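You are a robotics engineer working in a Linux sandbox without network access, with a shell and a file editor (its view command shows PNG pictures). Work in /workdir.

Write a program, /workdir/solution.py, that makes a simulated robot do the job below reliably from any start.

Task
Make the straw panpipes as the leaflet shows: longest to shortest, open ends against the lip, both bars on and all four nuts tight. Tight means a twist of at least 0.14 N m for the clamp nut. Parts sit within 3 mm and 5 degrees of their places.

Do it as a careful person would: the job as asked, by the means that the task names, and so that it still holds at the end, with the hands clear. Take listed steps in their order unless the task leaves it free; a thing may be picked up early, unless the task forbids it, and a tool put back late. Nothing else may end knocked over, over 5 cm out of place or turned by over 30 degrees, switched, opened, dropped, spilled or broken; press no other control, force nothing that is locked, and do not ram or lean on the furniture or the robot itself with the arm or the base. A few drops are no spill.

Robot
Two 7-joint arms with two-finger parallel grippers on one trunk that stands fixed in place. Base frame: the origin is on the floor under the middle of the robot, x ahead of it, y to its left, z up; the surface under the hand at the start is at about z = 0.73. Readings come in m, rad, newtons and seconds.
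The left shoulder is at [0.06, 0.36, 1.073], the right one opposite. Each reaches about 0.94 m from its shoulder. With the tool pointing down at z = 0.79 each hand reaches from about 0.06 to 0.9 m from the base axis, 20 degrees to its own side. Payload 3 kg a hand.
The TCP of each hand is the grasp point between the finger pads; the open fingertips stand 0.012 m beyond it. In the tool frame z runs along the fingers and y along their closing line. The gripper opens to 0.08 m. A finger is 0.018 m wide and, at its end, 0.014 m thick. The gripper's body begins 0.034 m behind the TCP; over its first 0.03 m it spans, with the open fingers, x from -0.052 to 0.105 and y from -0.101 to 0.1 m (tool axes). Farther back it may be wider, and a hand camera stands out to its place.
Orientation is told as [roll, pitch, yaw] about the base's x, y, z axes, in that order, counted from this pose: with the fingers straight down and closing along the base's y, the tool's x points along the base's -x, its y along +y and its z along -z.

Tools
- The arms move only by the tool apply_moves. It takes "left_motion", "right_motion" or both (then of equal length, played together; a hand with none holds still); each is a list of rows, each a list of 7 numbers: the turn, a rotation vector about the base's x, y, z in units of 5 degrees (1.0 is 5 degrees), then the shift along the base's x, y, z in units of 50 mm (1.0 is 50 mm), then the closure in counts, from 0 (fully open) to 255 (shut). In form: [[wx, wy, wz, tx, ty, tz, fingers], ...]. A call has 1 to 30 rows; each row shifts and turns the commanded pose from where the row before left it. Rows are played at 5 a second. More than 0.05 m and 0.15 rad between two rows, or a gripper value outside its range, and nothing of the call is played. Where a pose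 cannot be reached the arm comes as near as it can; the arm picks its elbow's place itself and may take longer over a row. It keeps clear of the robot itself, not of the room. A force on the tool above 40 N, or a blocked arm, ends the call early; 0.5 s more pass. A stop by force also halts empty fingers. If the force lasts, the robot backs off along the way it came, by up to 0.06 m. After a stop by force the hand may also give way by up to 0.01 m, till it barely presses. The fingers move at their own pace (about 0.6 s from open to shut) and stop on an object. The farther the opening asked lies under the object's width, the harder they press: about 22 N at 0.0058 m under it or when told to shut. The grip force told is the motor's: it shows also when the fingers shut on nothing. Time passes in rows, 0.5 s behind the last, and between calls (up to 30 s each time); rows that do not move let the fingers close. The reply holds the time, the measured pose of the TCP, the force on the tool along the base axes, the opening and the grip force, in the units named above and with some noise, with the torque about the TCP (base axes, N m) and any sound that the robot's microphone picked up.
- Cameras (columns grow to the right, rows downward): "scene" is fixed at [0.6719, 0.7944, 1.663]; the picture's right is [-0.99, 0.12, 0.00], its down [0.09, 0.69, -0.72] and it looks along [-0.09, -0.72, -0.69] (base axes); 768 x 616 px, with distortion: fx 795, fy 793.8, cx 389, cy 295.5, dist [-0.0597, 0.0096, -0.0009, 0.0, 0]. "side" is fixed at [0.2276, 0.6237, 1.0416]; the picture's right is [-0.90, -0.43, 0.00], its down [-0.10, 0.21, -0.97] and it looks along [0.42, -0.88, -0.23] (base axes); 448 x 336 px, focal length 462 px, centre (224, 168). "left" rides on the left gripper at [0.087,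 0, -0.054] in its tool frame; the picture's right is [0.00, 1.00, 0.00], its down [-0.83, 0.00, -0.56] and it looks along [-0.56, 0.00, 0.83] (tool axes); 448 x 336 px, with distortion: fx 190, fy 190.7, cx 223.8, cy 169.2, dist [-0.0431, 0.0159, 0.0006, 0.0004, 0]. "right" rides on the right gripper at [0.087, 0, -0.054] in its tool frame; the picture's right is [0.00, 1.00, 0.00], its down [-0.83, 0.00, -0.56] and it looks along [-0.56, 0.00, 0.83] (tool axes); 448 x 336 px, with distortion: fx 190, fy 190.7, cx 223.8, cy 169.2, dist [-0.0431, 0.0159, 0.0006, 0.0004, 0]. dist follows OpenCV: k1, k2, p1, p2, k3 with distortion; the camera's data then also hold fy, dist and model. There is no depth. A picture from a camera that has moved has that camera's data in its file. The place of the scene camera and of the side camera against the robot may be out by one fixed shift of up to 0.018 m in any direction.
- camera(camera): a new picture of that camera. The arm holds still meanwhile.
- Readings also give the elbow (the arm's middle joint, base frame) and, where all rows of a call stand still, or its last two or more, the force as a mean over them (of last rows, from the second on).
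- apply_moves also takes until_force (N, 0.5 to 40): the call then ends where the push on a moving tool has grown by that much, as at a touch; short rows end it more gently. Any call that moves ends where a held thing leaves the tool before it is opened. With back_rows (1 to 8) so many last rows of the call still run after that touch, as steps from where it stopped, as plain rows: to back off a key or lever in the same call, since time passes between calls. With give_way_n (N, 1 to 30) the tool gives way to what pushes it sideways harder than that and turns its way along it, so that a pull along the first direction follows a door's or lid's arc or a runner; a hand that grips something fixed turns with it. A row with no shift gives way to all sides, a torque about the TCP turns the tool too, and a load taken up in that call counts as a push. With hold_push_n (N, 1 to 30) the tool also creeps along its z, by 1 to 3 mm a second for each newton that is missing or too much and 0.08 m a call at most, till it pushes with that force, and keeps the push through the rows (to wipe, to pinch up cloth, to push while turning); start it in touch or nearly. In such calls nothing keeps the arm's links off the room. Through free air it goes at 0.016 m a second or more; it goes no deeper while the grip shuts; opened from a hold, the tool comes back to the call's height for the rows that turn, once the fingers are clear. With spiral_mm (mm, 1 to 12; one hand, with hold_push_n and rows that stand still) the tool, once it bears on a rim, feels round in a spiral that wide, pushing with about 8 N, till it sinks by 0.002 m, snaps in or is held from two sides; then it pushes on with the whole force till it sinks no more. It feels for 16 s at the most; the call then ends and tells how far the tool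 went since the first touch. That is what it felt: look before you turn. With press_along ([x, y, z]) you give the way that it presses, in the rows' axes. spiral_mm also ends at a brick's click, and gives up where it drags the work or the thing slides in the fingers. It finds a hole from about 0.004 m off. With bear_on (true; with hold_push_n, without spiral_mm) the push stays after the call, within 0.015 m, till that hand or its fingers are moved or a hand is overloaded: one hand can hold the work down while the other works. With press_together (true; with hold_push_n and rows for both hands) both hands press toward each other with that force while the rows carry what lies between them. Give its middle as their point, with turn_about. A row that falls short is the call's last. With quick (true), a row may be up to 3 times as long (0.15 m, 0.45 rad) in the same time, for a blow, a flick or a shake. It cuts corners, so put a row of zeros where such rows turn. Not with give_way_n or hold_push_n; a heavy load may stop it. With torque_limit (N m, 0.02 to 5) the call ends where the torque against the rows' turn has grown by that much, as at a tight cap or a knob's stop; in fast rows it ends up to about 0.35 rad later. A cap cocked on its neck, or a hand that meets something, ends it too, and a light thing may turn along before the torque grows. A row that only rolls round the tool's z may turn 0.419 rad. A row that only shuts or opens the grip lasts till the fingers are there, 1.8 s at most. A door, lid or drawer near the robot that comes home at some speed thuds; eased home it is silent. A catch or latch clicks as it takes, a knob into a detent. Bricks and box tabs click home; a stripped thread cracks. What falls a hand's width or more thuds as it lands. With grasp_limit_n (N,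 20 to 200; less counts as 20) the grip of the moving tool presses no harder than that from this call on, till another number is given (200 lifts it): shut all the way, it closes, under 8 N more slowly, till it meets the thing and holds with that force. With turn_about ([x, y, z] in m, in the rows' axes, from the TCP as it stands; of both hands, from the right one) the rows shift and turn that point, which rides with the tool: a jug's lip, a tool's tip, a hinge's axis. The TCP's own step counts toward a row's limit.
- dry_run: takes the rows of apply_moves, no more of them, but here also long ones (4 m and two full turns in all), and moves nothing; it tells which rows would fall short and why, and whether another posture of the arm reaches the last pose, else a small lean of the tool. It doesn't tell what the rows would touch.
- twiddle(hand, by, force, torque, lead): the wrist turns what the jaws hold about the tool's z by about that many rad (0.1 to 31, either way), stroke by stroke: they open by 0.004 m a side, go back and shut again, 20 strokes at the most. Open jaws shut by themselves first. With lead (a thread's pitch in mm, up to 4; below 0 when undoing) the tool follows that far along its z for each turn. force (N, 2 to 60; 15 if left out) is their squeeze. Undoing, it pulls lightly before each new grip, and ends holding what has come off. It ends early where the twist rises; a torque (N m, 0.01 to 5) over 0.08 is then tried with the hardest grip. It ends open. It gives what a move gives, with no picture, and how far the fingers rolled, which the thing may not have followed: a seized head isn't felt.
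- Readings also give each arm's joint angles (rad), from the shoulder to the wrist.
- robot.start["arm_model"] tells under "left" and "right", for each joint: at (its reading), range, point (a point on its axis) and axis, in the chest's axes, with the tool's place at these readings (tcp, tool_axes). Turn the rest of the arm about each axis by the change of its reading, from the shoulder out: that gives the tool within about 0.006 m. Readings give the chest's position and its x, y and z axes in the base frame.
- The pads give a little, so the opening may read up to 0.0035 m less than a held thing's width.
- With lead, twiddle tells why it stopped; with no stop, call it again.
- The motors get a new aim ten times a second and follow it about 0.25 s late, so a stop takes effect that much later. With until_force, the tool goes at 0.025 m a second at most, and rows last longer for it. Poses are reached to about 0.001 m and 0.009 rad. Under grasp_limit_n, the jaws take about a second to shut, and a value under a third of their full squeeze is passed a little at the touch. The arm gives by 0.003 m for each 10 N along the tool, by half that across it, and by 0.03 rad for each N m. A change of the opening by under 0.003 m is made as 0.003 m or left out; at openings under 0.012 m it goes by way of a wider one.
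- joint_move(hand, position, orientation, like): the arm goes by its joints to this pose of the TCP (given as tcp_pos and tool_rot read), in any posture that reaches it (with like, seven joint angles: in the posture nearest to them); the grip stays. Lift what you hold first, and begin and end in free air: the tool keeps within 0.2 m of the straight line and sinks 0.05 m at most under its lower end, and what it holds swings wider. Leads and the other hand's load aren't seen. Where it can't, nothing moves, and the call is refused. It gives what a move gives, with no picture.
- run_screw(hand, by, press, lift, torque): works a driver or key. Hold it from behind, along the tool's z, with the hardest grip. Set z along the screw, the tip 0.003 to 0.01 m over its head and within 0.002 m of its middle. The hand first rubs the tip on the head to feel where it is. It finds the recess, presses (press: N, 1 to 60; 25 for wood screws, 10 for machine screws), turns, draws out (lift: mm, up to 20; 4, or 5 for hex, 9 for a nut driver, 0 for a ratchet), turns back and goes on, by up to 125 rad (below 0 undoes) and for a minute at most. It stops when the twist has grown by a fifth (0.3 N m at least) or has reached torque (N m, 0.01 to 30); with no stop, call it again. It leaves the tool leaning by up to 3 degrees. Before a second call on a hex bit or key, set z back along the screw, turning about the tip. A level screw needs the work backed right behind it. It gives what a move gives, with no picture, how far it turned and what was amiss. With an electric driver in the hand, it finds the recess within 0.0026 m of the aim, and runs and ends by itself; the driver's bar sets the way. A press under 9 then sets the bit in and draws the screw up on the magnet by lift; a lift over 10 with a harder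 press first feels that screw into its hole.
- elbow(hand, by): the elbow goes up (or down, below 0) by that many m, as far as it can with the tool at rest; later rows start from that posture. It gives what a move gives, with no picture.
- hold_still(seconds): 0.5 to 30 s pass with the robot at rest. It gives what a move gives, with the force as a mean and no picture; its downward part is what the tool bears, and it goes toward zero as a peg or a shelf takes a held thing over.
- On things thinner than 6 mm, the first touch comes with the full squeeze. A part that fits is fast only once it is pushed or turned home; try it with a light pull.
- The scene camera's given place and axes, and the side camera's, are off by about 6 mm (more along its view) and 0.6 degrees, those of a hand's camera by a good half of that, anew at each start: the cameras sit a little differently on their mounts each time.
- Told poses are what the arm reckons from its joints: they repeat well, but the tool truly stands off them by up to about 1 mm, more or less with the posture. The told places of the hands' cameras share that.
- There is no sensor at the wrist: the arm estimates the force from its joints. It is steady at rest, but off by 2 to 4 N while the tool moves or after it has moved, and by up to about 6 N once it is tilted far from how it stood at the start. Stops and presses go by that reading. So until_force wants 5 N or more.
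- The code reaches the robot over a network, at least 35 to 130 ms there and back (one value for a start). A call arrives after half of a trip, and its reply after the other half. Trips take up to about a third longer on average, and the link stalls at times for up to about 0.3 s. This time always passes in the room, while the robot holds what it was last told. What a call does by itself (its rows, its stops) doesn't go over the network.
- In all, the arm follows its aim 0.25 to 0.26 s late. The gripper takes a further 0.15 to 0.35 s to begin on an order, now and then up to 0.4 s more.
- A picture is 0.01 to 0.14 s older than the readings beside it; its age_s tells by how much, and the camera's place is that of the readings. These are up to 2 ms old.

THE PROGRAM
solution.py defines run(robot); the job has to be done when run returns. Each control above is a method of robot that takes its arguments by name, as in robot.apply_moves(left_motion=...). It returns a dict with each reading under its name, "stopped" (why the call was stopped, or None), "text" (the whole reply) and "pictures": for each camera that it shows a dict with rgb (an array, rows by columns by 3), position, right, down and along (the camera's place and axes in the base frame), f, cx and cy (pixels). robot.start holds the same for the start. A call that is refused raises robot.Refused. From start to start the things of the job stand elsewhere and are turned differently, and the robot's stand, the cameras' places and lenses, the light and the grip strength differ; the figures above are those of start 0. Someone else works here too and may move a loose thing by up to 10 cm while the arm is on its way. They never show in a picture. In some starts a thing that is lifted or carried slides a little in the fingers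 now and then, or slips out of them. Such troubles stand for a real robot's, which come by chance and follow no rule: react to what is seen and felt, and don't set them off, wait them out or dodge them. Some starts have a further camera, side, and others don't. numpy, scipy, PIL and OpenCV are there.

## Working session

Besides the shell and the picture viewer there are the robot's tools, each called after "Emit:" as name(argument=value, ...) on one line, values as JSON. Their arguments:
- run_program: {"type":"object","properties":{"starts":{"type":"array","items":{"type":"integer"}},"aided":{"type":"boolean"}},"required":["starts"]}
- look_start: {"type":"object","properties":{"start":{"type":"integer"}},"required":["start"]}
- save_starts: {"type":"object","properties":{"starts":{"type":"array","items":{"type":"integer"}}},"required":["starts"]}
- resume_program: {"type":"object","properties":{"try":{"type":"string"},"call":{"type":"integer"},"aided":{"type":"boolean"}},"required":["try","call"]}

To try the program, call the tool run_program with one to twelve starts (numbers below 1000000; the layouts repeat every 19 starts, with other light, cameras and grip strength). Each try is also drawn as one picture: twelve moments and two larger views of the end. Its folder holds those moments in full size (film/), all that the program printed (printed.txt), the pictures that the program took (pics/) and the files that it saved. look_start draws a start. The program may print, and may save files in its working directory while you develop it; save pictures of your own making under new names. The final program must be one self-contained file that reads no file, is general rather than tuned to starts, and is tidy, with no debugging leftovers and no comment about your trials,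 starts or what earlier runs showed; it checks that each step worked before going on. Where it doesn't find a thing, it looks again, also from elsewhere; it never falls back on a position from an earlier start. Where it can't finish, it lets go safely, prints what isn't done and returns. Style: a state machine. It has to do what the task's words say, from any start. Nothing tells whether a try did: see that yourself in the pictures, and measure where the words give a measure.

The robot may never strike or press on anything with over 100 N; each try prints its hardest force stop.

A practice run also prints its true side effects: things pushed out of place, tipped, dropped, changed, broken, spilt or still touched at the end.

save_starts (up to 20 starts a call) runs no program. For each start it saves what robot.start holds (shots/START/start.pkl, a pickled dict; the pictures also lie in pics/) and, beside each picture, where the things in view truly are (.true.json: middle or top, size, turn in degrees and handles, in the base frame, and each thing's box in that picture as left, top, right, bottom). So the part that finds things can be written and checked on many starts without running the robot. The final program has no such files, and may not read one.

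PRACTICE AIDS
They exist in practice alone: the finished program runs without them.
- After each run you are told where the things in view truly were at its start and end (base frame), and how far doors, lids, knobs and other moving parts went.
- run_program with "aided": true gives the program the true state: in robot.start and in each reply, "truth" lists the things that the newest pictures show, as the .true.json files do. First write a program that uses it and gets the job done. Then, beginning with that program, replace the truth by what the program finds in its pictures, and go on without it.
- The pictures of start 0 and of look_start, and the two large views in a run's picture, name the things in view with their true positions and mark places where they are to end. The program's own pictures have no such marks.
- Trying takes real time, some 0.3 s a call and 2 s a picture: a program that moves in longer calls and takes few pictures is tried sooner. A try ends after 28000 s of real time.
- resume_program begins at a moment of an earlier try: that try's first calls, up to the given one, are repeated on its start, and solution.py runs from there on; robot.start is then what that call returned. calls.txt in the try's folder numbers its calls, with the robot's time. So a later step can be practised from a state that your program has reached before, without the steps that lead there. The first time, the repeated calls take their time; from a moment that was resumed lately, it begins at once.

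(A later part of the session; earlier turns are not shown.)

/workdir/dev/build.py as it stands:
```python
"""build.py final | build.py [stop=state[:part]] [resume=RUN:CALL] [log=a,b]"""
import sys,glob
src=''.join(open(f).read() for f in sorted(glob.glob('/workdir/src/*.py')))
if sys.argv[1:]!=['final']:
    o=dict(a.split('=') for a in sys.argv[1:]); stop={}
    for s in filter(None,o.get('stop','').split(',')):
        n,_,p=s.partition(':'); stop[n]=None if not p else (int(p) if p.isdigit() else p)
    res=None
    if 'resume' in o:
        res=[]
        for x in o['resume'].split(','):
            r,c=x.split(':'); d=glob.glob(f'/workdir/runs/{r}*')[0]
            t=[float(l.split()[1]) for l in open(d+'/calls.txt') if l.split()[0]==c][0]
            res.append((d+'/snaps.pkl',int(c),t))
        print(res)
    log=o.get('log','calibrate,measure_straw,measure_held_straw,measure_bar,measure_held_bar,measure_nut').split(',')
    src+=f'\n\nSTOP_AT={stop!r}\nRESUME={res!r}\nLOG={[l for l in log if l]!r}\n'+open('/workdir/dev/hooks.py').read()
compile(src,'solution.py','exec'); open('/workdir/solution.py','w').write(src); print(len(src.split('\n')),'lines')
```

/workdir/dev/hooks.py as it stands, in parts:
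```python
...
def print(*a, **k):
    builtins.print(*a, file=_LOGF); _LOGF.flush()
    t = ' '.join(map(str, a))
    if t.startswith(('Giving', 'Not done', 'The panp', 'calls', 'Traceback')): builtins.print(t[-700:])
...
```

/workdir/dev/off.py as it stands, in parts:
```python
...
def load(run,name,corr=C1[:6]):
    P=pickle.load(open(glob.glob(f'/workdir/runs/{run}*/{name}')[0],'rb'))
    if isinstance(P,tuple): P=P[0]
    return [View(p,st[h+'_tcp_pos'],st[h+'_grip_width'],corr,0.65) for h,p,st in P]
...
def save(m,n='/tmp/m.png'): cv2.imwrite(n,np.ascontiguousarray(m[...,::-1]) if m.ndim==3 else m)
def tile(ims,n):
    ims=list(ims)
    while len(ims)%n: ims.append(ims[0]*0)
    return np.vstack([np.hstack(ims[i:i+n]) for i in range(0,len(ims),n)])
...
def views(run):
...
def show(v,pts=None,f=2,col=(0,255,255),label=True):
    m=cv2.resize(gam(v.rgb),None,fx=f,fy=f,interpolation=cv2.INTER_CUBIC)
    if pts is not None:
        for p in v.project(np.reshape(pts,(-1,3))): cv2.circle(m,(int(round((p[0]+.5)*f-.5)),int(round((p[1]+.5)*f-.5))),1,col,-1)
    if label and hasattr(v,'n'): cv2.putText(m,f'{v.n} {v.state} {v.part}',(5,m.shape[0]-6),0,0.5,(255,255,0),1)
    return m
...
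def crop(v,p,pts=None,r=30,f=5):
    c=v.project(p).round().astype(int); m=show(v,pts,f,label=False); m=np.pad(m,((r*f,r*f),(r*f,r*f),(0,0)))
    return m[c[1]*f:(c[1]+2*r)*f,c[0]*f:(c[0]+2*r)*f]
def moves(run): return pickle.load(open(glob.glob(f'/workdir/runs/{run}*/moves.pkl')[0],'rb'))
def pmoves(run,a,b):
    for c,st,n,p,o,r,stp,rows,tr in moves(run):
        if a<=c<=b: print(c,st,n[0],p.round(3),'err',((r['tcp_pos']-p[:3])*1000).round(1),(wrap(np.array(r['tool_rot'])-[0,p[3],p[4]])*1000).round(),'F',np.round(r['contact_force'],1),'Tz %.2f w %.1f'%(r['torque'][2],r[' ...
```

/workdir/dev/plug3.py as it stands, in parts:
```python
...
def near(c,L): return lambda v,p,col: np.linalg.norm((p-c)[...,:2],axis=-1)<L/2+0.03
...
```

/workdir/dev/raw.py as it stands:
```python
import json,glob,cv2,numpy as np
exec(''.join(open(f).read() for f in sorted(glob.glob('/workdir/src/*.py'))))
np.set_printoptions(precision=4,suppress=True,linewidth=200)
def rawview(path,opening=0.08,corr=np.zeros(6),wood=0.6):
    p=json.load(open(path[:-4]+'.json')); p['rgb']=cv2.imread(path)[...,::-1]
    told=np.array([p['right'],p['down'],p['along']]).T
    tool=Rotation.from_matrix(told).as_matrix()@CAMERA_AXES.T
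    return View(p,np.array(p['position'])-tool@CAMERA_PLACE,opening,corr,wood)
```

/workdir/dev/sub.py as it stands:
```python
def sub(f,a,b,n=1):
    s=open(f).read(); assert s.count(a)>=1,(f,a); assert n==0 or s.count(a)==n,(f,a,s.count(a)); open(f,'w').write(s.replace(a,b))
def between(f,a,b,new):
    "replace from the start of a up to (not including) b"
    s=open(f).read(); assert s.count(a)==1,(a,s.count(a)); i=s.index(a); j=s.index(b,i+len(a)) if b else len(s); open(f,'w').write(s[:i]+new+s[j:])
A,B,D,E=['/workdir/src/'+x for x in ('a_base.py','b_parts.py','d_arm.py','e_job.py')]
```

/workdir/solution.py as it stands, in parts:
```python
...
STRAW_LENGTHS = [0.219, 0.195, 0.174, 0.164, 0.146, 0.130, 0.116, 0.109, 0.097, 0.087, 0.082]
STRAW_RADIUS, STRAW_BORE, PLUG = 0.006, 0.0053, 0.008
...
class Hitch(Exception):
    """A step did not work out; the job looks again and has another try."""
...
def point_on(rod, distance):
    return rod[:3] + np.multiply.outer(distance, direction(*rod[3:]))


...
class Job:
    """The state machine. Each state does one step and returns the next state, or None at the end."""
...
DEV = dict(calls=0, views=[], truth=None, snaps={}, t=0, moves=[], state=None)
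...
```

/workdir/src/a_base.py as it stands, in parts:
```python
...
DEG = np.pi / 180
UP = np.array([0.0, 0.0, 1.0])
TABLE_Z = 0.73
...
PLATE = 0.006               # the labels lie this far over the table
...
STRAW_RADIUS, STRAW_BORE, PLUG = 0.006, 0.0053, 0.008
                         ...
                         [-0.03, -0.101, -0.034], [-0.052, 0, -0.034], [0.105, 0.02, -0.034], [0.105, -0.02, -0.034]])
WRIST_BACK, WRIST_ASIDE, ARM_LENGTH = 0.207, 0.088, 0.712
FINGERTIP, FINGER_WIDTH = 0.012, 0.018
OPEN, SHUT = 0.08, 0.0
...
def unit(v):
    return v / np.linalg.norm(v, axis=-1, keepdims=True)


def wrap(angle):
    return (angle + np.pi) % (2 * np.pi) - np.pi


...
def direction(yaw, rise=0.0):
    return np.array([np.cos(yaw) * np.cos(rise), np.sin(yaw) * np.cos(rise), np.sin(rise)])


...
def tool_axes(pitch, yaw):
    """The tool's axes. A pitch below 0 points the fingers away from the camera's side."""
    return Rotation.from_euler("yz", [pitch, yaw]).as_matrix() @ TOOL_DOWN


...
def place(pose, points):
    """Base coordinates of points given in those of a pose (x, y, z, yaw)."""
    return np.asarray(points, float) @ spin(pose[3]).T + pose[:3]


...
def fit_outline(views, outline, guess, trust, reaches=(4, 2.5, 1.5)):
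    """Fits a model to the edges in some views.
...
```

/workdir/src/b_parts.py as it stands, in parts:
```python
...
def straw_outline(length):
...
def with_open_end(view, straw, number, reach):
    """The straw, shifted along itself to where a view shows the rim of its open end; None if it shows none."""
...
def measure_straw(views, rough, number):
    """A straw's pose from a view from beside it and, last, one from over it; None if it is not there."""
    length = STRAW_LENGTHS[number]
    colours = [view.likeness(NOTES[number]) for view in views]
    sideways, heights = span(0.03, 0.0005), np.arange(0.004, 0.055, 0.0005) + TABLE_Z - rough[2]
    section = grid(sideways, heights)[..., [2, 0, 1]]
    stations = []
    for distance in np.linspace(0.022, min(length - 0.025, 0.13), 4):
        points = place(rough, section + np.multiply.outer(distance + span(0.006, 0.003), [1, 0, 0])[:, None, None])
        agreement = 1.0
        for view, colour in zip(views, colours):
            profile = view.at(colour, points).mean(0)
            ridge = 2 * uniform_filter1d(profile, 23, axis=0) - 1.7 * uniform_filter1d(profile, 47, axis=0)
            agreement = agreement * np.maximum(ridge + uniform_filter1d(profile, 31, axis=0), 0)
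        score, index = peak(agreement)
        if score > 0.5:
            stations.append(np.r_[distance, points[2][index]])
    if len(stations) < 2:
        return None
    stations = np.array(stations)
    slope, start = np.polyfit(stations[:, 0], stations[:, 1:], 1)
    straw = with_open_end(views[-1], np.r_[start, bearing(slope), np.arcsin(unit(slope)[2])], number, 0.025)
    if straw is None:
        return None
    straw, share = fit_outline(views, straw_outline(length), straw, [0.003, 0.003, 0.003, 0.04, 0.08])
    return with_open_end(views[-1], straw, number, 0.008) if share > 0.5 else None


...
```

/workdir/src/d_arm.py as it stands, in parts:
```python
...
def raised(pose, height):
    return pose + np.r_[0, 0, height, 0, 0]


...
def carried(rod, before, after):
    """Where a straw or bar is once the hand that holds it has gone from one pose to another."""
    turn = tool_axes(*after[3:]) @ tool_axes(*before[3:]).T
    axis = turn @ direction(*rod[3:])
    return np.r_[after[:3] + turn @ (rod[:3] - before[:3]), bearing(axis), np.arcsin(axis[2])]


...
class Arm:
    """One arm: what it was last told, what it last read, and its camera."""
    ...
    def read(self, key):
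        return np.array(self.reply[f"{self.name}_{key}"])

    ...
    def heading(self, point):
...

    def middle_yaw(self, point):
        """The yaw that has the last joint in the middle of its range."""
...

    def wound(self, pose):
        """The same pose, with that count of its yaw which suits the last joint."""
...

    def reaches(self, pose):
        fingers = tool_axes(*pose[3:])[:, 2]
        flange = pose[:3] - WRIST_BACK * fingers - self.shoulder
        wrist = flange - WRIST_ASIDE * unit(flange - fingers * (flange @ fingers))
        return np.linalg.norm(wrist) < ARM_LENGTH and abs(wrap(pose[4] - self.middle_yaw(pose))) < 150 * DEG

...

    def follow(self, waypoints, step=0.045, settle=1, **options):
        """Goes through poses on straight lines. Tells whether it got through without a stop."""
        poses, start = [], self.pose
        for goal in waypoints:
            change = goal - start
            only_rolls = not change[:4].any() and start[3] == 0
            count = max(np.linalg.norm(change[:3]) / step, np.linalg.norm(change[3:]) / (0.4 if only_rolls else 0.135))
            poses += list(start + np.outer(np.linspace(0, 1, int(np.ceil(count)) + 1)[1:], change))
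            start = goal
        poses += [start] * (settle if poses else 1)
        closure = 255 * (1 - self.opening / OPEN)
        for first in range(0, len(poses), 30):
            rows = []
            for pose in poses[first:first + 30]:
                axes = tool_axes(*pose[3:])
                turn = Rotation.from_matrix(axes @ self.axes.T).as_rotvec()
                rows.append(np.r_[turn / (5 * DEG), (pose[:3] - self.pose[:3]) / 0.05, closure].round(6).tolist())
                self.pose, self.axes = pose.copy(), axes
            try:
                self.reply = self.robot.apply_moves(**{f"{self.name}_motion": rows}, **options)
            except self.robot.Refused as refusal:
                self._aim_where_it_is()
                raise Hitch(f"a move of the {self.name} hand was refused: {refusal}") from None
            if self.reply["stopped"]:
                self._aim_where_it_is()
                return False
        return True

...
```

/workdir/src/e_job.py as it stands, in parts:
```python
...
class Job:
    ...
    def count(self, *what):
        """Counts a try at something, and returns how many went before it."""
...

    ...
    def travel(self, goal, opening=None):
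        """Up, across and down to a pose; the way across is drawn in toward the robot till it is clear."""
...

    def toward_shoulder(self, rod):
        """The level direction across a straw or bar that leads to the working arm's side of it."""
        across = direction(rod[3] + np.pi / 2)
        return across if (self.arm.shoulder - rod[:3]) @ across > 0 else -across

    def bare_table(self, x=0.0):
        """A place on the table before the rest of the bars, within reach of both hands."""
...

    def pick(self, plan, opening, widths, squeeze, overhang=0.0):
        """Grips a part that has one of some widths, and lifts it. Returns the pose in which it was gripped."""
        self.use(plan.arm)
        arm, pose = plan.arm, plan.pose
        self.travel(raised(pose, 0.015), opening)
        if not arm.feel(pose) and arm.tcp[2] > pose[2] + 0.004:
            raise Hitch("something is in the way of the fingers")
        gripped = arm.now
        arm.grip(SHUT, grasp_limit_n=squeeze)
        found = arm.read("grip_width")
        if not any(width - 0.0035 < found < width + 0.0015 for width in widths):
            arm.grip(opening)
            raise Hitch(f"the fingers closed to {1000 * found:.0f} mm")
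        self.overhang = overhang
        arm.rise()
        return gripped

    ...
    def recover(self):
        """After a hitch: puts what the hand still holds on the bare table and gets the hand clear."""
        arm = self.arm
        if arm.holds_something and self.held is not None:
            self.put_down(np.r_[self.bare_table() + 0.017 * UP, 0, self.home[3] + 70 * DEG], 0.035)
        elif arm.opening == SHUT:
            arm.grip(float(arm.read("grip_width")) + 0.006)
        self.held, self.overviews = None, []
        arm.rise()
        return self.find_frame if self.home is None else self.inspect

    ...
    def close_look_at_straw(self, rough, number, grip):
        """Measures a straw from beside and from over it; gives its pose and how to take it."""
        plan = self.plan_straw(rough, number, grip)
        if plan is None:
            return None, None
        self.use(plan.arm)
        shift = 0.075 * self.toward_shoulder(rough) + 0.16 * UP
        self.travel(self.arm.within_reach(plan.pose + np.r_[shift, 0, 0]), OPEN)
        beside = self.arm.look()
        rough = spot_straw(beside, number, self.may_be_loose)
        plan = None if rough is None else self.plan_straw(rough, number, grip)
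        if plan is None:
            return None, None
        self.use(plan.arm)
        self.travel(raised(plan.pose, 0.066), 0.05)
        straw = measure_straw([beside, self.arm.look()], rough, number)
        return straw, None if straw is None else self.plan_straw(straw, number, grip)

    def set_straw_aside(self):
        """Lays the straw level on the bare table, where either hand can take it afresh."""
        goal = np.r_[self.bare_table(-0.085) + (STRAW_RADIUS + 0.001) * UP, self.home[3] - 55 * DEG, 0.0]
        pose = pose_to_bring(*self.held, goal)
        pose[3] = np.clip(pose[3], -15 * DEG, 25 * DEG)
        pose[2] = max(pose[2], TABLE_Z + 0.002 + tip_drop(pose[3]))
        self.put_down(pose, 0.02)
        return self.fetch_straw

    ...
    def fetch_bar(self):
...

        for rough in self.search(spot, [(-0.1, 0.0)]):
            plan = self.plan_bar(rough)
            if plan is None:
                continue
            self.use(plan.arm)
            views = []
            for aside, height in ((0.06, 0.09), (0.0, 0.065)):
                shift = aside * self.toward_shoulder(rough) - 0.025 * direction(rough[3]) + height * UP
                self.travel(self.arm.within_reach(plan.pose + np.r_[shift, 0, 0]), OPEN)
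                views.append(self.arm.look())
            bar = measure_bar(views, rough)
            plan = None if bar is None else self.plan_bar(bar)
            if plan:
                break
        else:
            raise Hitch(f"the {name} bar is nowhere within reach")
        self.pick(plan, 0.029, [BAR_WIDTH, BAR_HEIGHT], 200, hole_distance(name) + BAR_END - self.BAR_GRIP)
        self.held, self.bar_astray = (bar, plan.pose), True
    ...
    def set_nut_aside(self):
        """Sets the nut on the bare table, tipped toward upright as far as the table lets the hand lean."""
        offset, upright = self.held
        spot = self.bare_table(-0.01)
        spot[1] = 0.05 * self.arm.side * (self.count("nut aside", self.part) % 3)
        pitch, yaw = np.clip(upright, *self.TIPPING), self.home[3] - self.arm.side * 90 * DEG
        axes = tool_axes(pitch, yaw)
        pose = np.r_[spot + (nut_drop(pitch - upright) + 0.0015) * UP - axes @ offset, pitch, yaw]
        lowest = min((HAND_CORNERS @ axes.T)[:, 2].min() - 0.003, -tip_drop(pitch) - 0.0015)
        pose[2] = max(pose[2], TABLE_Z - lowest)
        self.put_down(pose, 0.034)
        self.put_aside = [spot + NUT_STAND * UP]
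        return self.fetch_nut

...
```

```bash
cd /workdir && python3 - <<'E'
exec(open('/workdir/dev/off.py').read())
V=views('047_start103'); K=[k for k in V.keys if 176<=k<=218]; print(K)
save(tile([show(V[k],f=1) for k in K],4))
pmoves('047_start103',161,170); pmoves('047_start103',182,198)
E
sed -n 44,56p runs/047_start103/log.txt
```

```text
[176, 178, 181, 183, 190, 198, 200, 202, 204, 206, 208, 211, 218]
162 recover l [ 0.391 -0.151  0.82   0.     1.215] err [-1.  -0.3  0. ] [ 3. -4. -3.] F [-0.6  0.7  0.1] Tz -0.12 w 10.7 
163 recover l [ 0.391 -0.151  0.747  0.     1.215] err [-0.7 -0.2 -0.3] [ 2. -7.  5.] F [-0.5  0.6  2.4] Tz 0.11 w 10.7 
164 recover l [ 0.391 -0.151  0.747  0.     1.219] err [-0.1  0.1 -0.2] [3. 2. 1.] F [-0.3  0.6  0.3] Tz 0.04 w 34.7 
165 recover l [ 0.391 -0.151  0.82   0.     1.219] err [-0.4  0.2  0.1] [3. 2. 1.] F [0.  0.1 0.4] Tz -0.02 w 34.7 
166 inspect l [0.42 0.52 0.98 0.   0.  ] err [-0.3  0.2 -0.7] [-2. -2.  2.] F [-0.4 -0.6 -0.9] Tz 0.04 w 79.7 
167 inspect l [0.42  0.52  0.98  0.    0.001] err [-0.3  0.5 -0.6] [ 0. -5.  1.] F [-0.4  0.9 -0.8] Tz -0.02 w 79.7 
168 inspect l [0.42 0.52 0.98 0.   0.  ] err [ 0.4 -0.4  0.3] [-2.  2.  2.] F [ 0.  -0.3 -0.8] Tz -0.14 w 79.7 
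169 inspect r [ 0.7   -0.232  0.881  0.175  0.005] err [ 0.7  0.7 -0.1] [ 0.  0. -5.] F [ 1.6 -0.2  0.7] Tz -0.06 w 80.0 
182 fetch_straw l [ 0.414 -0.077  0.821 -0.087 -1.919] err [ 0.1 -0.2 -0.6] [-6.  3.  4.] F [-0.5 -0.5 -0.1] Tz 0.04 w 51.7 
184 fetch_straw l [ 0.417 -0.08   0.82  -0.084 -1.92 ] err [ 0.3 -0.7  0.6] [-3.  0. -5.] F [ 0.1 -0.5 -0.3] Tz -0.02 w 31.9 
185 fetch_straw l [ 0.417 -0.08   0.759 -0.084 -1.92 ] err [ 0.5 -0.1 -0.3] [-6.  2.  3.] F [-0.7  0.6  0.5] Tz 0.13 w 27.7 
186 fetch_straw l [ 0.417 -0.08   0.744 -0.084 -1.92 ] err [ 0.4 -0.5 -0.2] [-6.  2.  3.] F [ 0.  -0.2  0. ] Tz 0.09 w 27.7 
187 fetch_straw l [ 0.417 -0.08   0.743 -0.084 -1.918] err [ 0.2 -0.1 -0.1] [-6.  2.  1.] F [0.1 0.  0.1] Tz 0.11 w 11.1 
188 fetch_straw l [ 0.417 -0.08   0.82  -0.084 -1.918] err [-0.4 -0.2 -0.1] [-4.  2.  1.] F [-0.9  0.  -1. ] Tz 0.02 w 10.9 
189 lay_straw l [ 0.661 -0.184  0.82  -0.087  0.004] err [ 0.7  0.9 -0.1] [-4.  3. -3.] F [-0.8 -0.2  0.8] Tz 0.09 w 10.9 
191 recover l [ 0.391 -0.151  0.82   0.     1.215] err [-0.1 -1.2 -0.4] [ 0.  0. -5.] F [ 0.4  0.6 -1.3] Tz -0.16 w 10.9 
192 recover l [ 0.391 -0.151  0.747  0.     1.215] err [0.1 0.8 1.2] [ 0. -3.  3.] F [-0.6 -0.3  0.8] Tz 0.00 w 11.1 
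193 recover l [ 0.391 -0.151  0.748  0.     1.217] err [-0.6 -0.4  0.6] [2. 5. 2.] F [-0.7 -1.1  0.3] Tz 0.02 w 35.0 
194 recover l [ 0.391 -0.151  0.82   0.     1.217] err [ 0.6 -0.3 -0.2] [2. 5. 2.] F [-0.8  0.1 -0.3] Tz -0.06 w 35.0 
195 inspect l [0.42 0.52 0.98 0.   0.  ] err [ 0.3  0.1 -0.3] [-2.  2.  4.] F [-1.1 -0.2  0.1] Tz 0.07 w 80.0 
196 inspect l [0.42 0.52 0.98 0.   0.  ] err [ 0.2  0.1 -0.2] [-2.  2.  4.] F [-0.7  0.3 -0.1] Tz 0.07 w 80.0 
197 inspect r [ 0.7   -0.232  0.881  0.175  0.005] err [-0.5  0.6 -0.5] [ 0.  1. -4.] F [-0.2 -1.2  0.2] Tz -0.14 w 80.0 
[165 t=281] inspect 3 left 
[170 t=295] fetch_straw 3 right [589.9, -232.0, 736.0, 4.2]
     183 measure_straw [430.2, -43.1, 734.9, -1919.6, -2.9]
[188 t=326] lay_straw 3 left 
     190 measure_held_straw None
lay_straw: the straw is not in the fingers as it was
[190 t=330] recover 3 left 
[194 t=343] inspect 3 left 
[198 t=352] fetch_straw 3 right [589.6, -232.0, 736.0, 3.2]
     211 measure_straw [376.8, -188.8, 736.1, 1216.6, -5.0]
[216 t=383] lay_straw 3 right 
     218 measure_held_straw [620.7, -184.5, 811.9, 8.5, 1.8]
[221 t=391] inspect 3 right 
```

View /tmp/m.png

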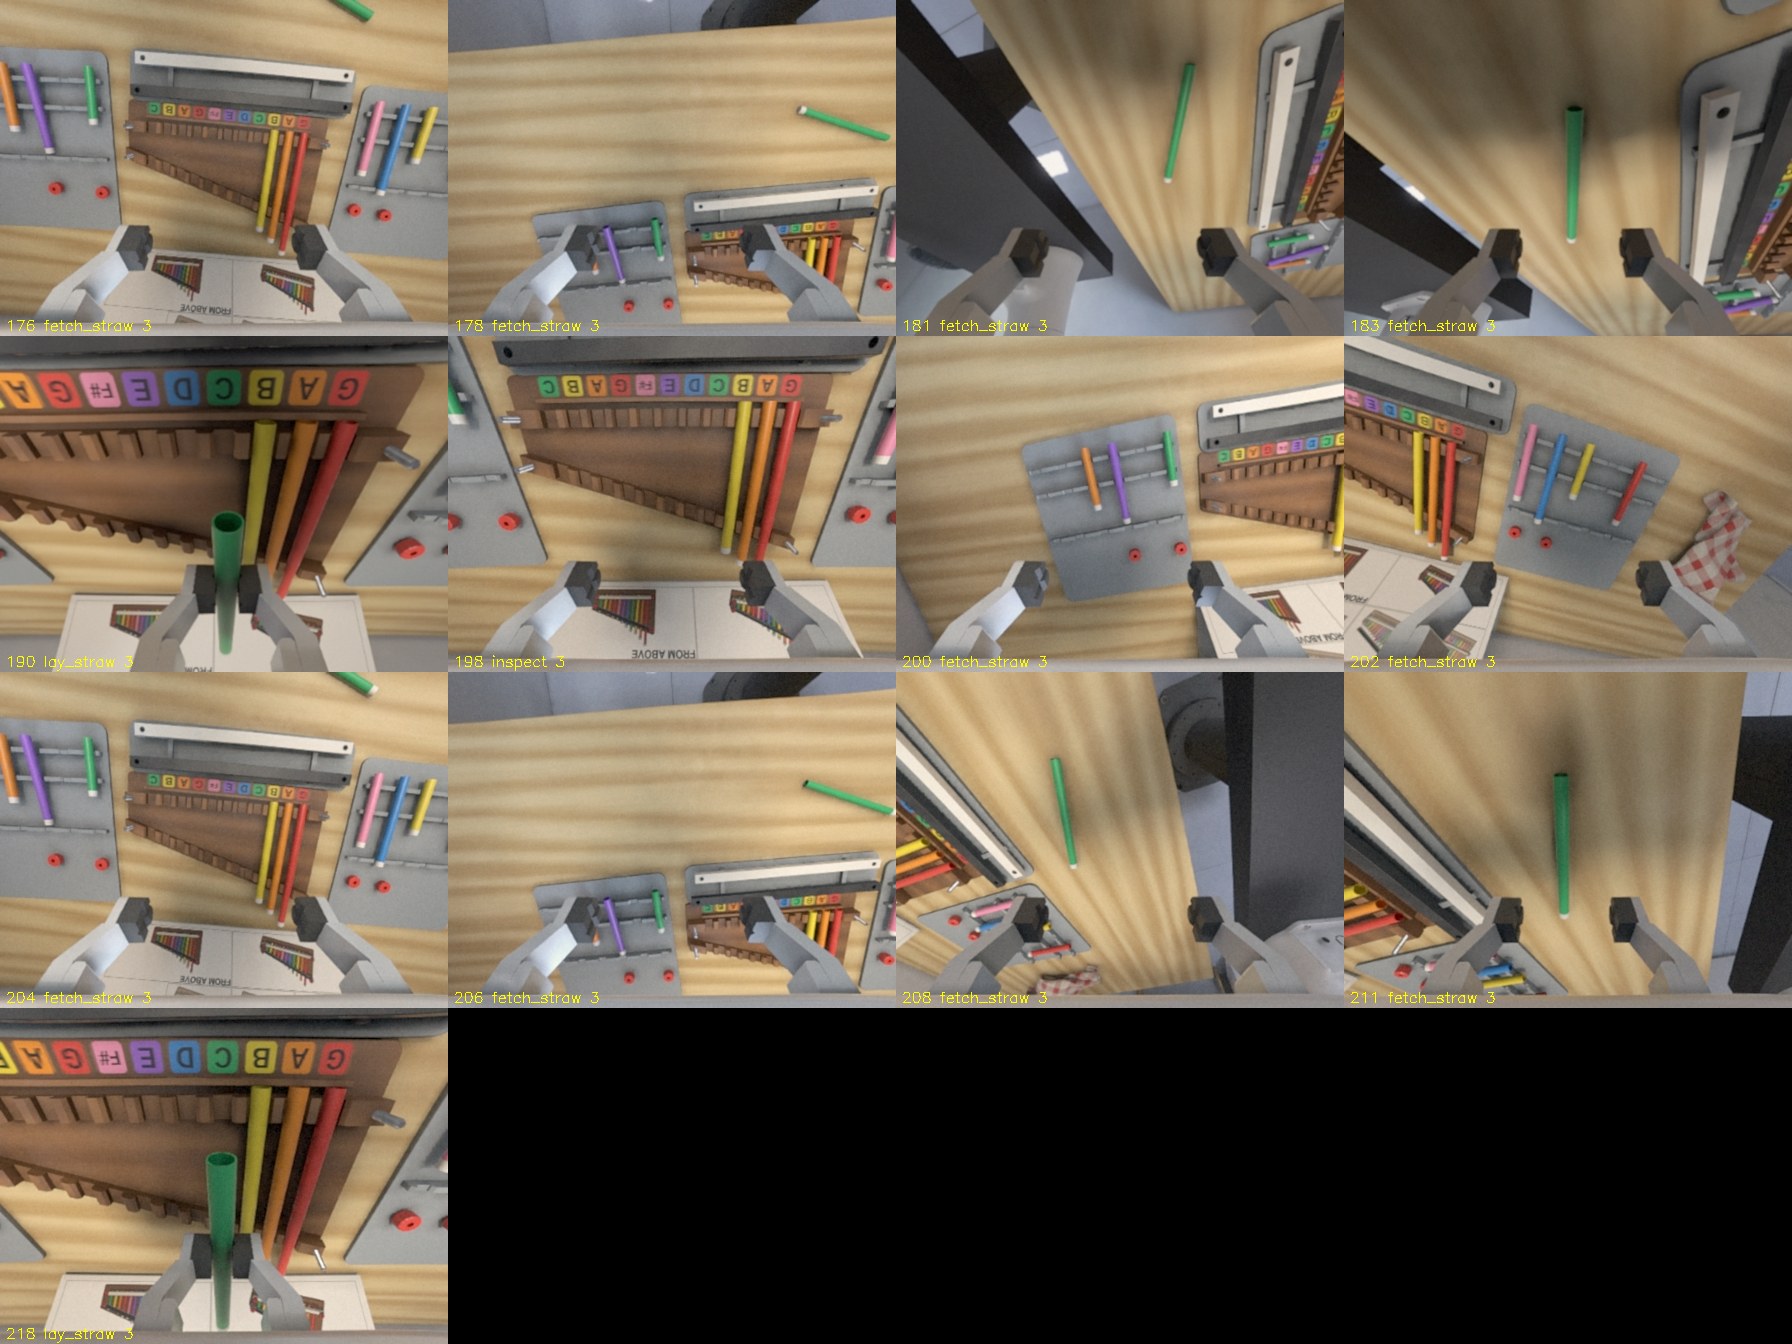

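```bash
cd /workdir && python3 - <<'E'
exec(open('/workdir/dev/raw.py').read()); exec(open('/workdir/dev/off.py').read())
V=views('047_start103'); v=V[190]
S=pickle.load(open('/workdir/runs/047_start103/snaps.pkl','rb')); name,d,arms,cur=pickle.loads(S[188])
print(d['held'],[ (a['name'],a['correction'],a['cast']) for a in arms])
now=np.r_[v.tcp,-0.087+0.003,0.001]
e=carried(*d['held'],now); print(e)
s=with_open_end(v,e,3,0.025); print(s)
f,share=fit_outline([v],straw_outline(0.04),s,[0.001,0.001,0.0005,0.01,0.02]); print(f,share, with_open_end(v,f,3,0.01))
save(tile([crop(v,s[:3],straw_outline(0.04)(x,v.eye)[0],r=60,f=5) for x in (s,f)],2))
E
grep calibrate runs/047_start103/log.txt
```

```text
(array([ 0.4302, -0.0431,  0.7349, -1.9196, -0.0029]), array([ 0.4169, -0.0797,  0.7435, -0.0844, -1.9196])) [('right', array([ 0.001 ,  0.    , -0.0026,  0.0016,  0.003 ,  0.0033]), array([0.8911, 1.0211, 1.104 ])), ('left', array([-0.0015,  0.0001,  0.0051, -0.0044,  0.0024,  0.0036]), array([0.9643, 1.0035, 1.0427]))]
[ 0.6227 -0.1828  0.8113  0.001  -0.0033]
[ 0.6232 -0.1828  0.8113  0.001  -0.0033]
[ 0.6232 -0.1827  0.8119  0.0012  0.0069] 0.0 [ 0.6227 -0.1827  0.8119  0.0012  0.0069]
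     19 calibrate ([1.0, 0.0, -2.6, 1.6, 3.0, 3.3] [630.6, -232.7, 736.0, -6.7] 122.9)
     70 calibrate ([-1.5, 0.1, 5.1, -4.4, 2.4, 3.6] [590.0, -232.2, 736.0, 4.0] 110.4)
```

View /tmp/m.png

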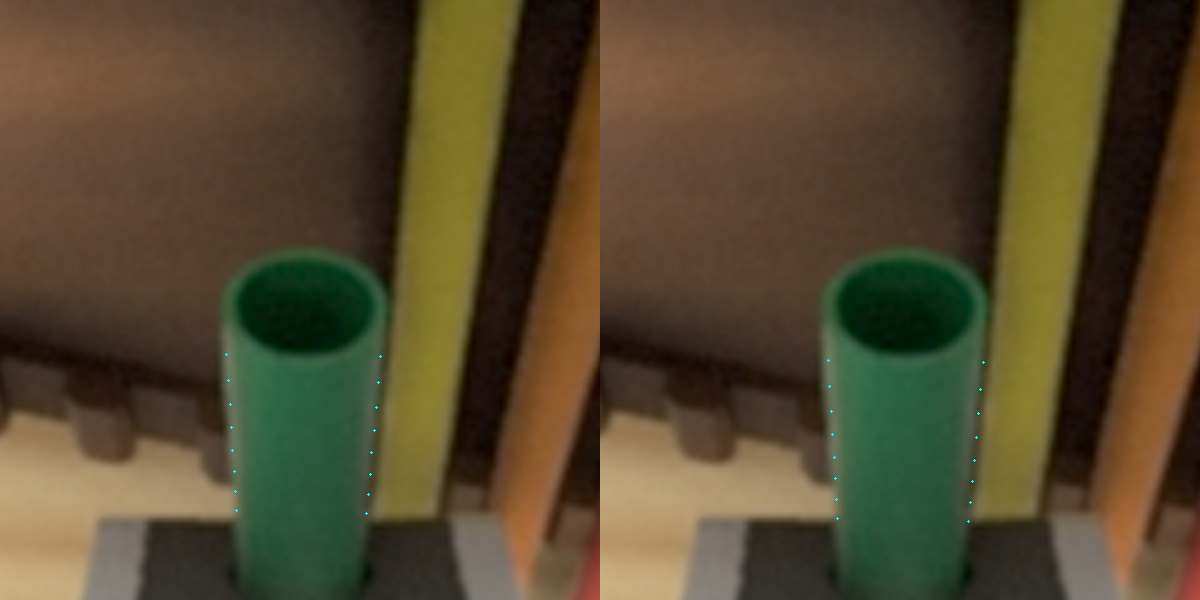

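```bash
cd /workdir && python3 - <<'E'
exec(open('/workdir/dev/sub.py').read())
sub(A,'WRIST_BACK, WRIST_ASIDE, ARM_LENGTH = 0.207, 0.088, 0.712','WRIST_BACK, WRIST_ASIDE = 0.207, 0.088\nARM_FOLDED, ARM_LENGTH = 0.215, 0.712  # the least and the greatest distance from the shoulder to the wrist')
between(D,'    def reaches(self, pose):','    def follow(','''    def overstretch(self, pose):
        """How much too far from the shoulder a pose is; below 0 if it is too near."""
        fingers = tool_axes(*pose[3:])[:, 2]
        flange = pose[:3] - WRIST_BACK * fingers - self.shoulder
        wrist = np.linalg.norm(flange - WRIST_ASIDE * unit(flange - fingers * (flange @ fingers)))
        return wrist - np.clip(wrist, ARM_FOLDED, ARM_LENGTH)

    def reaches(self, pose):
        return not self.overstretch(pose) and abs(wrap(pose[4] - self.middle_yaw(pose))) < 150 * DEG

    def within_reach(self, pose):
        """The pose, moved toward the shoulder or away from it as far as need be."""
        pose = self.wound(pose)
        for _ in range(60):
            excess = self.overstretch(pose)
            if not excess:
                break
            pose[:3] -= np.copysign(0.01, excess) * direction(self.heading(pose))
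        return pose

    def beside(self, pose, distance):
        """The pose, shifted along the fingers' closing line: toward the shoulder, unless that is out of reach."""
        across = np.r_[distance * direction(pose[4] + np.pi / 2), 0, 0]
        poses = sorted((pose + across, pose - across), key=lambda side: np.linalg.norm(side[:3] - self.shoulder))
        return next((side for side in poses if self.reaches(side)), self.within_reach(poses[0]))

''')
between(E,'    def toward_shoulder(','    def pick(','''    def bare_table(self, x=0.0, y=None):
        """A place on the table before the rest of the bars, within reach of both hands; y is in base coordinates."""
        spot = place(self.home, [-0.2 + x, 0.08, -PLATE])
        return spot if y is None else np.array([spot[0], y, spot[2]])

''')
sub(E,'''        shift = 0.075 * self.toward_shoulder(rough) + 0.16 * UP
        self.travel(self.arm.within_reach(plan.pose + np.r_[shift, 0, 0]), OPEN)
''','''        self.travel(self.arm.beside(raised(plan.pose, 0.16), 0.075), OPEN)
''')
sub(E,'''                shift = aside * self.toward_shoulder(rough) - 0.025 * direction(rough[3]) + height * UP
                self.travel(self.arm.within_reach(plan.pose + np.r_[shift, 0, 0]), OPEN)
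''','''                over = plan.pose + np.r_[height * UP - 0.025 * direction(rough[3]), 0, 0]
                self.travel(self.arm.beside(over, aside), OPEN)
''')
sub(E,'''self.bare_table(-0.085) + (STRAW_RADIUS + 0.001) * UP, self.home[3] - 55 * DEG, 0.0]''','''self.bare_table(-0.08, -0.1) + (STRAW_RADIUS + 0.001) * UP, -50 * DEG, 0.0]''')
sub(E,'''        spot = self.bare_table(-0.01)
        spot[1] = 0.05 * self.arm.side * (self.count("nut aside", self.part) % 3)
''','''        spot = self.bare_table(-0.01, 0.05 * self.arm.side * (self.count("nut aside", self.part) % 3))
''')
sub(E,'0, self.home[3] + 70 * DEG], 0.035)','0, self.home[3] - arm.side * 70 * DEG], 0.035)')
sub(B,'''0.04, 0.08])
    return with_open_end(views[-1], straw, number, 0.008)''','''0.04, 0.08])
    straw[2] = max(straw[2], TABLE_Z + STRAW_RADIUS)
    return with_open_end(views[-1], straw, number, 0.008)''')
E
cat > dev/reach.py <<'E'
exec(open('/workdir/dev/raw.py').read())
import pickle
class R: start=pickle.load(open('/workdir/shots/0/start.pkl','rb'))
A_={n:Arm(R,n) for n in ('left','right')}
from collections import Counter
for d in sorted(glob.glob('/workdir/runs/0[234]*')):
    try: M=pickle.load(open(d+'/moves.pkl','rb'))
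    except Exception: continue
    c=[(m[0],m[1],m[2][0],m[3].round(2).tolist(),round(m[5]['joint angles'][3],2)) for m in M if A_[m[2]].overstretch(m[3])<0]
    if c: print(d[-13:],len(c),c[:2])
E
python3 dev/reach.py
```

```text
ns/027_start7 21 [(290, 'fetch_bar', 'r', [0.33, -0.25, 0.85, 0.0, 1.23], 3.03), (329, 'fetch_bar', 'r', [0.33, -0.4, 0.85, 0.0, 1.57], 3.03)]
ns/031_start7 6 [(422, 'fetch_bar', 'r', [0.33, -0.41, 0.85, 0.0, 1.6], 3.03), (442, 'fetch_bar', 'r', [0.36, -0.4, 0.85, 0.0, 1.54], 3.0)]
ns/032_start7 6 [(422, 'fetch_bar', 'r', [0.33, -0.41, 0.85, 0.0, 1.62], 3.03), (442, 'fetch_bar', 'r', [0.35, -0.4, 0.85, 0.0, 1.62], 3.01)]
ns/033_start7 2 [(422, 'fetch_bar', 'r', [0.33, -0.41, 0.85, 0.0, 1.62], 3.03), (441, 'fetch_bar', 'r', [0.34, -0.4, 0.85, 0.0, 1.54], 3.04)]
s/034_start13 1 [(345, 'fetch_bar', 'r', [0.34, -0.4, 0.85, 0.0, 1.57], 3.03)]
ns/034_start3 1 [(348, 'fetch_bar', 'r', [0.33, -0.3, 0.85, 0.0, 1.57], 2.98)]
/047_start103 31 [(352, 'fetch_straw', 'r', [0.28, -0.24, 0.91, 0.0, -0.97], 3.04), (353, 'fetch_straw', 'r', [0.28, -0.24, 0.91, 0.0, -0.97], 3.04)]
s/047_start13 18 [(185, 'fetch_straw', 'r', [0.28, -0.33, 0.91, 0.0, -0.96], 3.04), (186, 'fetch_straw', 'r', [0.28, -0.33, 0.91, 0.0, -0.96], 3.03)]
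```

```bash
cd /workdir && python3 dev/build.py stop=fetch_nut && cat >> solution.py <<'E'

_spot = spot_straw
def spot_straw(view, number, allowed):
    r = _spot(view, number, allowed)
    j = DEV['job']
    if r is None or number not in (0, 1, 3, 7, 10) or j.tries['straw', number] > 1: return r
    return np.r_[point_on(r, STRAW_LENGTHS[number] - PLUG), wrap(r[3] + np.pi), 0]
_lay = Job.lay_bar
def lay_bar(s):
    if s.tries['bar', s.part] == 1:
        if s.part == 'white': return s.set_bar_aside
        raise Hitch('forced')
    return _lay(s)
Job.lay_bar = lay_bar
E
```

```text
1891 lines
```

Emit:
run_program(starts=[103,13,12], aided=true)

```text
start 103: the program ran to its end; ended at 373 s after 228 calls; force stops 0; side effects: none; picture: runs/048_start103/film.png
truly, at the start (base frame, m): panpipe frame middle [0.722, -0.233, 0.752], turned -90.0 degrees; long straw pipe middle [0.653, -0.481, 0.75], turned -87.0 degrees; long straw pipe middle [0.643, 0.121, 0.75], turned -90.0 degrees; long straw pipe middle [0.637, -0.608, 0.75], turned -87.0 degrees; long straw pipe middle [0.628, 0.205, 0.75], turned -90.0 degrees; long straw pipe middle [0.619, 0.037, 0.75], turned -90.0 degrees; long straw pipe middle [0.611, -0.526, 0.749], turned -87.0 degrees; long straw pipe middle [0.604, -0.005, 0.75], turned -90.0 degrees; short straw pipe middle [0.6, 0.163, 0.75], turned -90.0 degrees; short straw pipe middle [0.596, -0.569, 0.75], turned -87.0 degrees; short straw pipe middle [0.589, 0.079, 0.75], turned -90.0 degrees; short straw pipe middle [0.582, -0.443, 0.75], turned -87.0 degrees; clamp bar middle [0.525, -0.217, 0.748], turned -87.0 degrees; clamp bar middle [0.569, -0.215, 0.748], turned -87.0 degrees; clamp nut middle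 [0.727, 0.004, 0.743], turned -87.0 degrees; clamp nut middle [0.737, -0.436, 0.743], turned -95.0 degrees
truly, at the end (base frame, m): panpipe frame middle [0.682, -0.232, 0.752], turned -90.0 degrees; long straw pipe middle [0.715, -0.113, 0.748], turned -90.0 degrees; long straw pipe middle [0.703, -0.137, 0.748], turned -90.0 degrees; long straw pipe middle [0.693, -0.16, 0.748], turned -90.0 degrees; long straw pipe middle [0.454, -0.11, 0.736], turned 24.0 degrees; long straw pipe middle [0.619, 0.037, 0.75], turned -90.0 degrees; long straw pipe middle [0.611, -0.526, 0.749], turned -87.0 degrees; long straw pipe middle [0.604, -0.005, 0.75], turned -90.0 degrees; short straw pipe middle [0.6, 0.163, 0.75], turned -90.0 degrees; short straw pipe middle [0.596, -0.569, 0.75], turned -87.0 degrees; short straw pipe middle [0.589, 0.079, 0.75], turned -90.0 degrees; short straw pipe middle [0.582, -0.443, 0.75], turned -87.0 degrees; clamp bar middle [0.52, -0.216, 0.748], turned -89.0 degrees; clamp bar middle [0.564, -0.216, 0.748], turned -89.0 degrees; clamp nut middle [0.727, 0.004, 0.743], turned -87.0 degrees; clamp nut middle [0.737, -0.436, 0.743], turned -95.0 degrees
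Giving up: too many tries (recover failed, 3).
Not done: 8 straws, the white bar, the black bar, the rear left nut, the front left nut, the rear right nut, the front right nut.
calls 228 t 372.9 cpu 29

start 13: the program ran to its end; ended at 1052 s after 619 calls; force stops 0; side effects: none; picture: runs/048_start13/film.png
truly, at the start (base frame, m): panpipe frame middle [0.723, -0.32, 0.752], turned -90.0 degrees; long straw pipe middle [0.656, -0.577, 0.75], turned -90.0 degrees; long straw pipe middle [0.644, 0.021, 0.75], turned -90.0 degrees; long straw pipe middle [0.633, -0.703, 0.75], turned -90.0 degrees; long straw pipe middle [0.628, 0.105, 0.75], turned -90.0 degrees; long straw pipe middle [0.619, -0.063, 0.75], turned -90.0 degrees; long straw pipe middle [0.612, -0.619, 0.749], turned -90.0 degrees; long straw pipe middle [0.604, -0.105, 0.75], turned -90.0 degrees; short straw pipe middle [0.601, 0.063, 0.75], turned -90.0 degrees; short straw pipe middle [0.595, -0.661, 0.75], turned -90.0 degrees; short straw pipe middle [0.59, -0.021, 0.75], turned -90.0 degrees; short straw pipe middle [0.587, -0.535, 0.75], turned -90.0 degrees; clamp bar middle [0.542, -0.319, 0.748], turned -90.0 degrees; clamp bar middle [0.586, -0.318, 0.748], turned -90.0 degrees; clamp nut middle [0.827, -0.077, 0.738], turned -14.0 degrees; clamp nut middle [0.802, -0.549, 0.743], turned 135.0 degrees
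truly, at the end (base frame, m): panpipe frame middle [0.683, -0.32, 0.752], turned -90.0 degrees; long straw pipe middle [0.716, -0.2, 0.748], turned -90.0 degrees; long straw pipe middle [0.704, -0.224, 0.748], turned -90.0 degrees; long straw pipe middle [0.694, -0.248, 0.748], turned -90.0 degrees; long straw pipe middle [0.689, -0.272, 0.748], turned -90.0 degrees; long straw pipe middle [0.68, -0.295, 0.748], turned -90.0 degrees; long straw pipe middle [0.672, -0.32, 0.748], turned 90.0 degrees; long straw pipe middle [0.665, -0.344, 0.748], turned -90.0 degrees; short straw pipe middle [0.661, -0.368, 0.748], turned -90.0 degrees; short straw pipe middle [0.655, -0.392, 0.748], turned -90.0 degrees; short straw pipe middle [0.65, -0.416, 0.748], turned -90.0 degrees; short straw pipe middle [0.648, -0.439, 0.748], turned -90.0 degrees; clamp bar middle [0.622, -0.32, 0.759], turned -90.0 degrees; clamp bar middle [0.717, -0.319, 0.759], turned -109.0 degrees; clamp nut middle [0.827, -0.077, 0.738], turned -14.0 degrees; clamp nut middle [0.802, -0.549, 0.743], turned 135.0 degrees
Not done: the rear left nut, the front left nut, the rear right nut, the front right nut.
calls 619 t 1051.6 cpu 98

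start 12: the program ran to its end; ended at 1054 s after 598 calls; force stops 0; side effects: none; picture: runs/048_start12/film.png
truly, at the start (base frame, m): panpipe frame middle [0.724, -0.17, 0.752], turned -90.0 degrees; long straw pipe middle [0.656, -0.427, 0.75], turned -90.0 degrees; long straw pipe middle [0.643, 0.171, 0.75], turned -90.0 degrees; long straw pipe middle [0.633, -0.553, 0.75], turned -90.0 degrees; long straw pipe middle [0.628, 0.255, 0.75], turned -90.0 degrees; long straw pipe middle [0.619, 0.087, 0.75], turned -90.0 degrees; long straw pipe middle [0.612, -0.469, 0.749], turned -90.0 degrees; long straw pipe middle [0.604, 0.045, 0.75], turned -90.0 degrees; short straw pipe middle [0.6, 0.213, 0.75], turned -90.0 degrees; short straw pipe middle [0.595, -0.511, 0.75], turned -90.0 degrees; short straw pipe middle [0.589, 0.129, 0.75], turned -90.0 degrees; short straw pipe middle [0.587, -0.385, 0.75], turned -90.0 degrees; clamp bar middle [0.533, -0.17, 0.748], turned -90.0 degrees; clamp bar middle [0.577, -0.17, 0.748], turned -90.0 degrees; clamp nut middle [0.837, 0.08, 0.74], turned -82.0 degrees; clamp nut middle [0.781, -0.386, 0.743], turned 12.0 degrees
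truly, at the end (base frame, m): panpipe frame middle [0.683, -0.169, 0.752], turned -90.0 degrees; long straw pipe middle [0.716, -0.049, 0.748], turned -90.0 degrees; long straw pipe middle [0.704, -0.074, 0.748], turned -90.0 degrees; long straw pipe middle [0.693, -0.098, 0.748], turned -90.0 degrees; long straw pipe middle [0.689, -0.122, 0.748], turned -90.0 degrees; long straw pipe middle [0.68, -0.146, 0.748], turned -90.0 degrees; long straw pipe middle [0.672, -0.17, 0.748], turned -90.0 degrees; long straw pipe middle [0.665, -0.193, 0.748], turned -90.0 degrees; short straw pipe middle [0.662, -0.218, 0.748], turned -90.0 degrees; short straw pipe middle [0.656, -0.242, 0.748], turned 90.0 degrees; short straw pipe middle [0.651, -0.266, 0.748], turned -89.0 degrees; short straw pipe middle [0.649, -0.289, 0.748], turned -89.0 degrees; clamp bar middle [0.621, -0.169, 0.759], turned -90.0 degrees; clamp bar middle [0.716, -0.168, 0.759], turned -108.0 degrees; clamp nut middle [0.837, 0.08, 0.74], turned -82.0 degrees; clamp nut middle [0.781, -0.386, 0.743], turned 12.0 degrees
Not done: the rear left nut, the front left nut, the rear right nut, the front right nut.
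calls 598 t 1054.0 cpu 79
```

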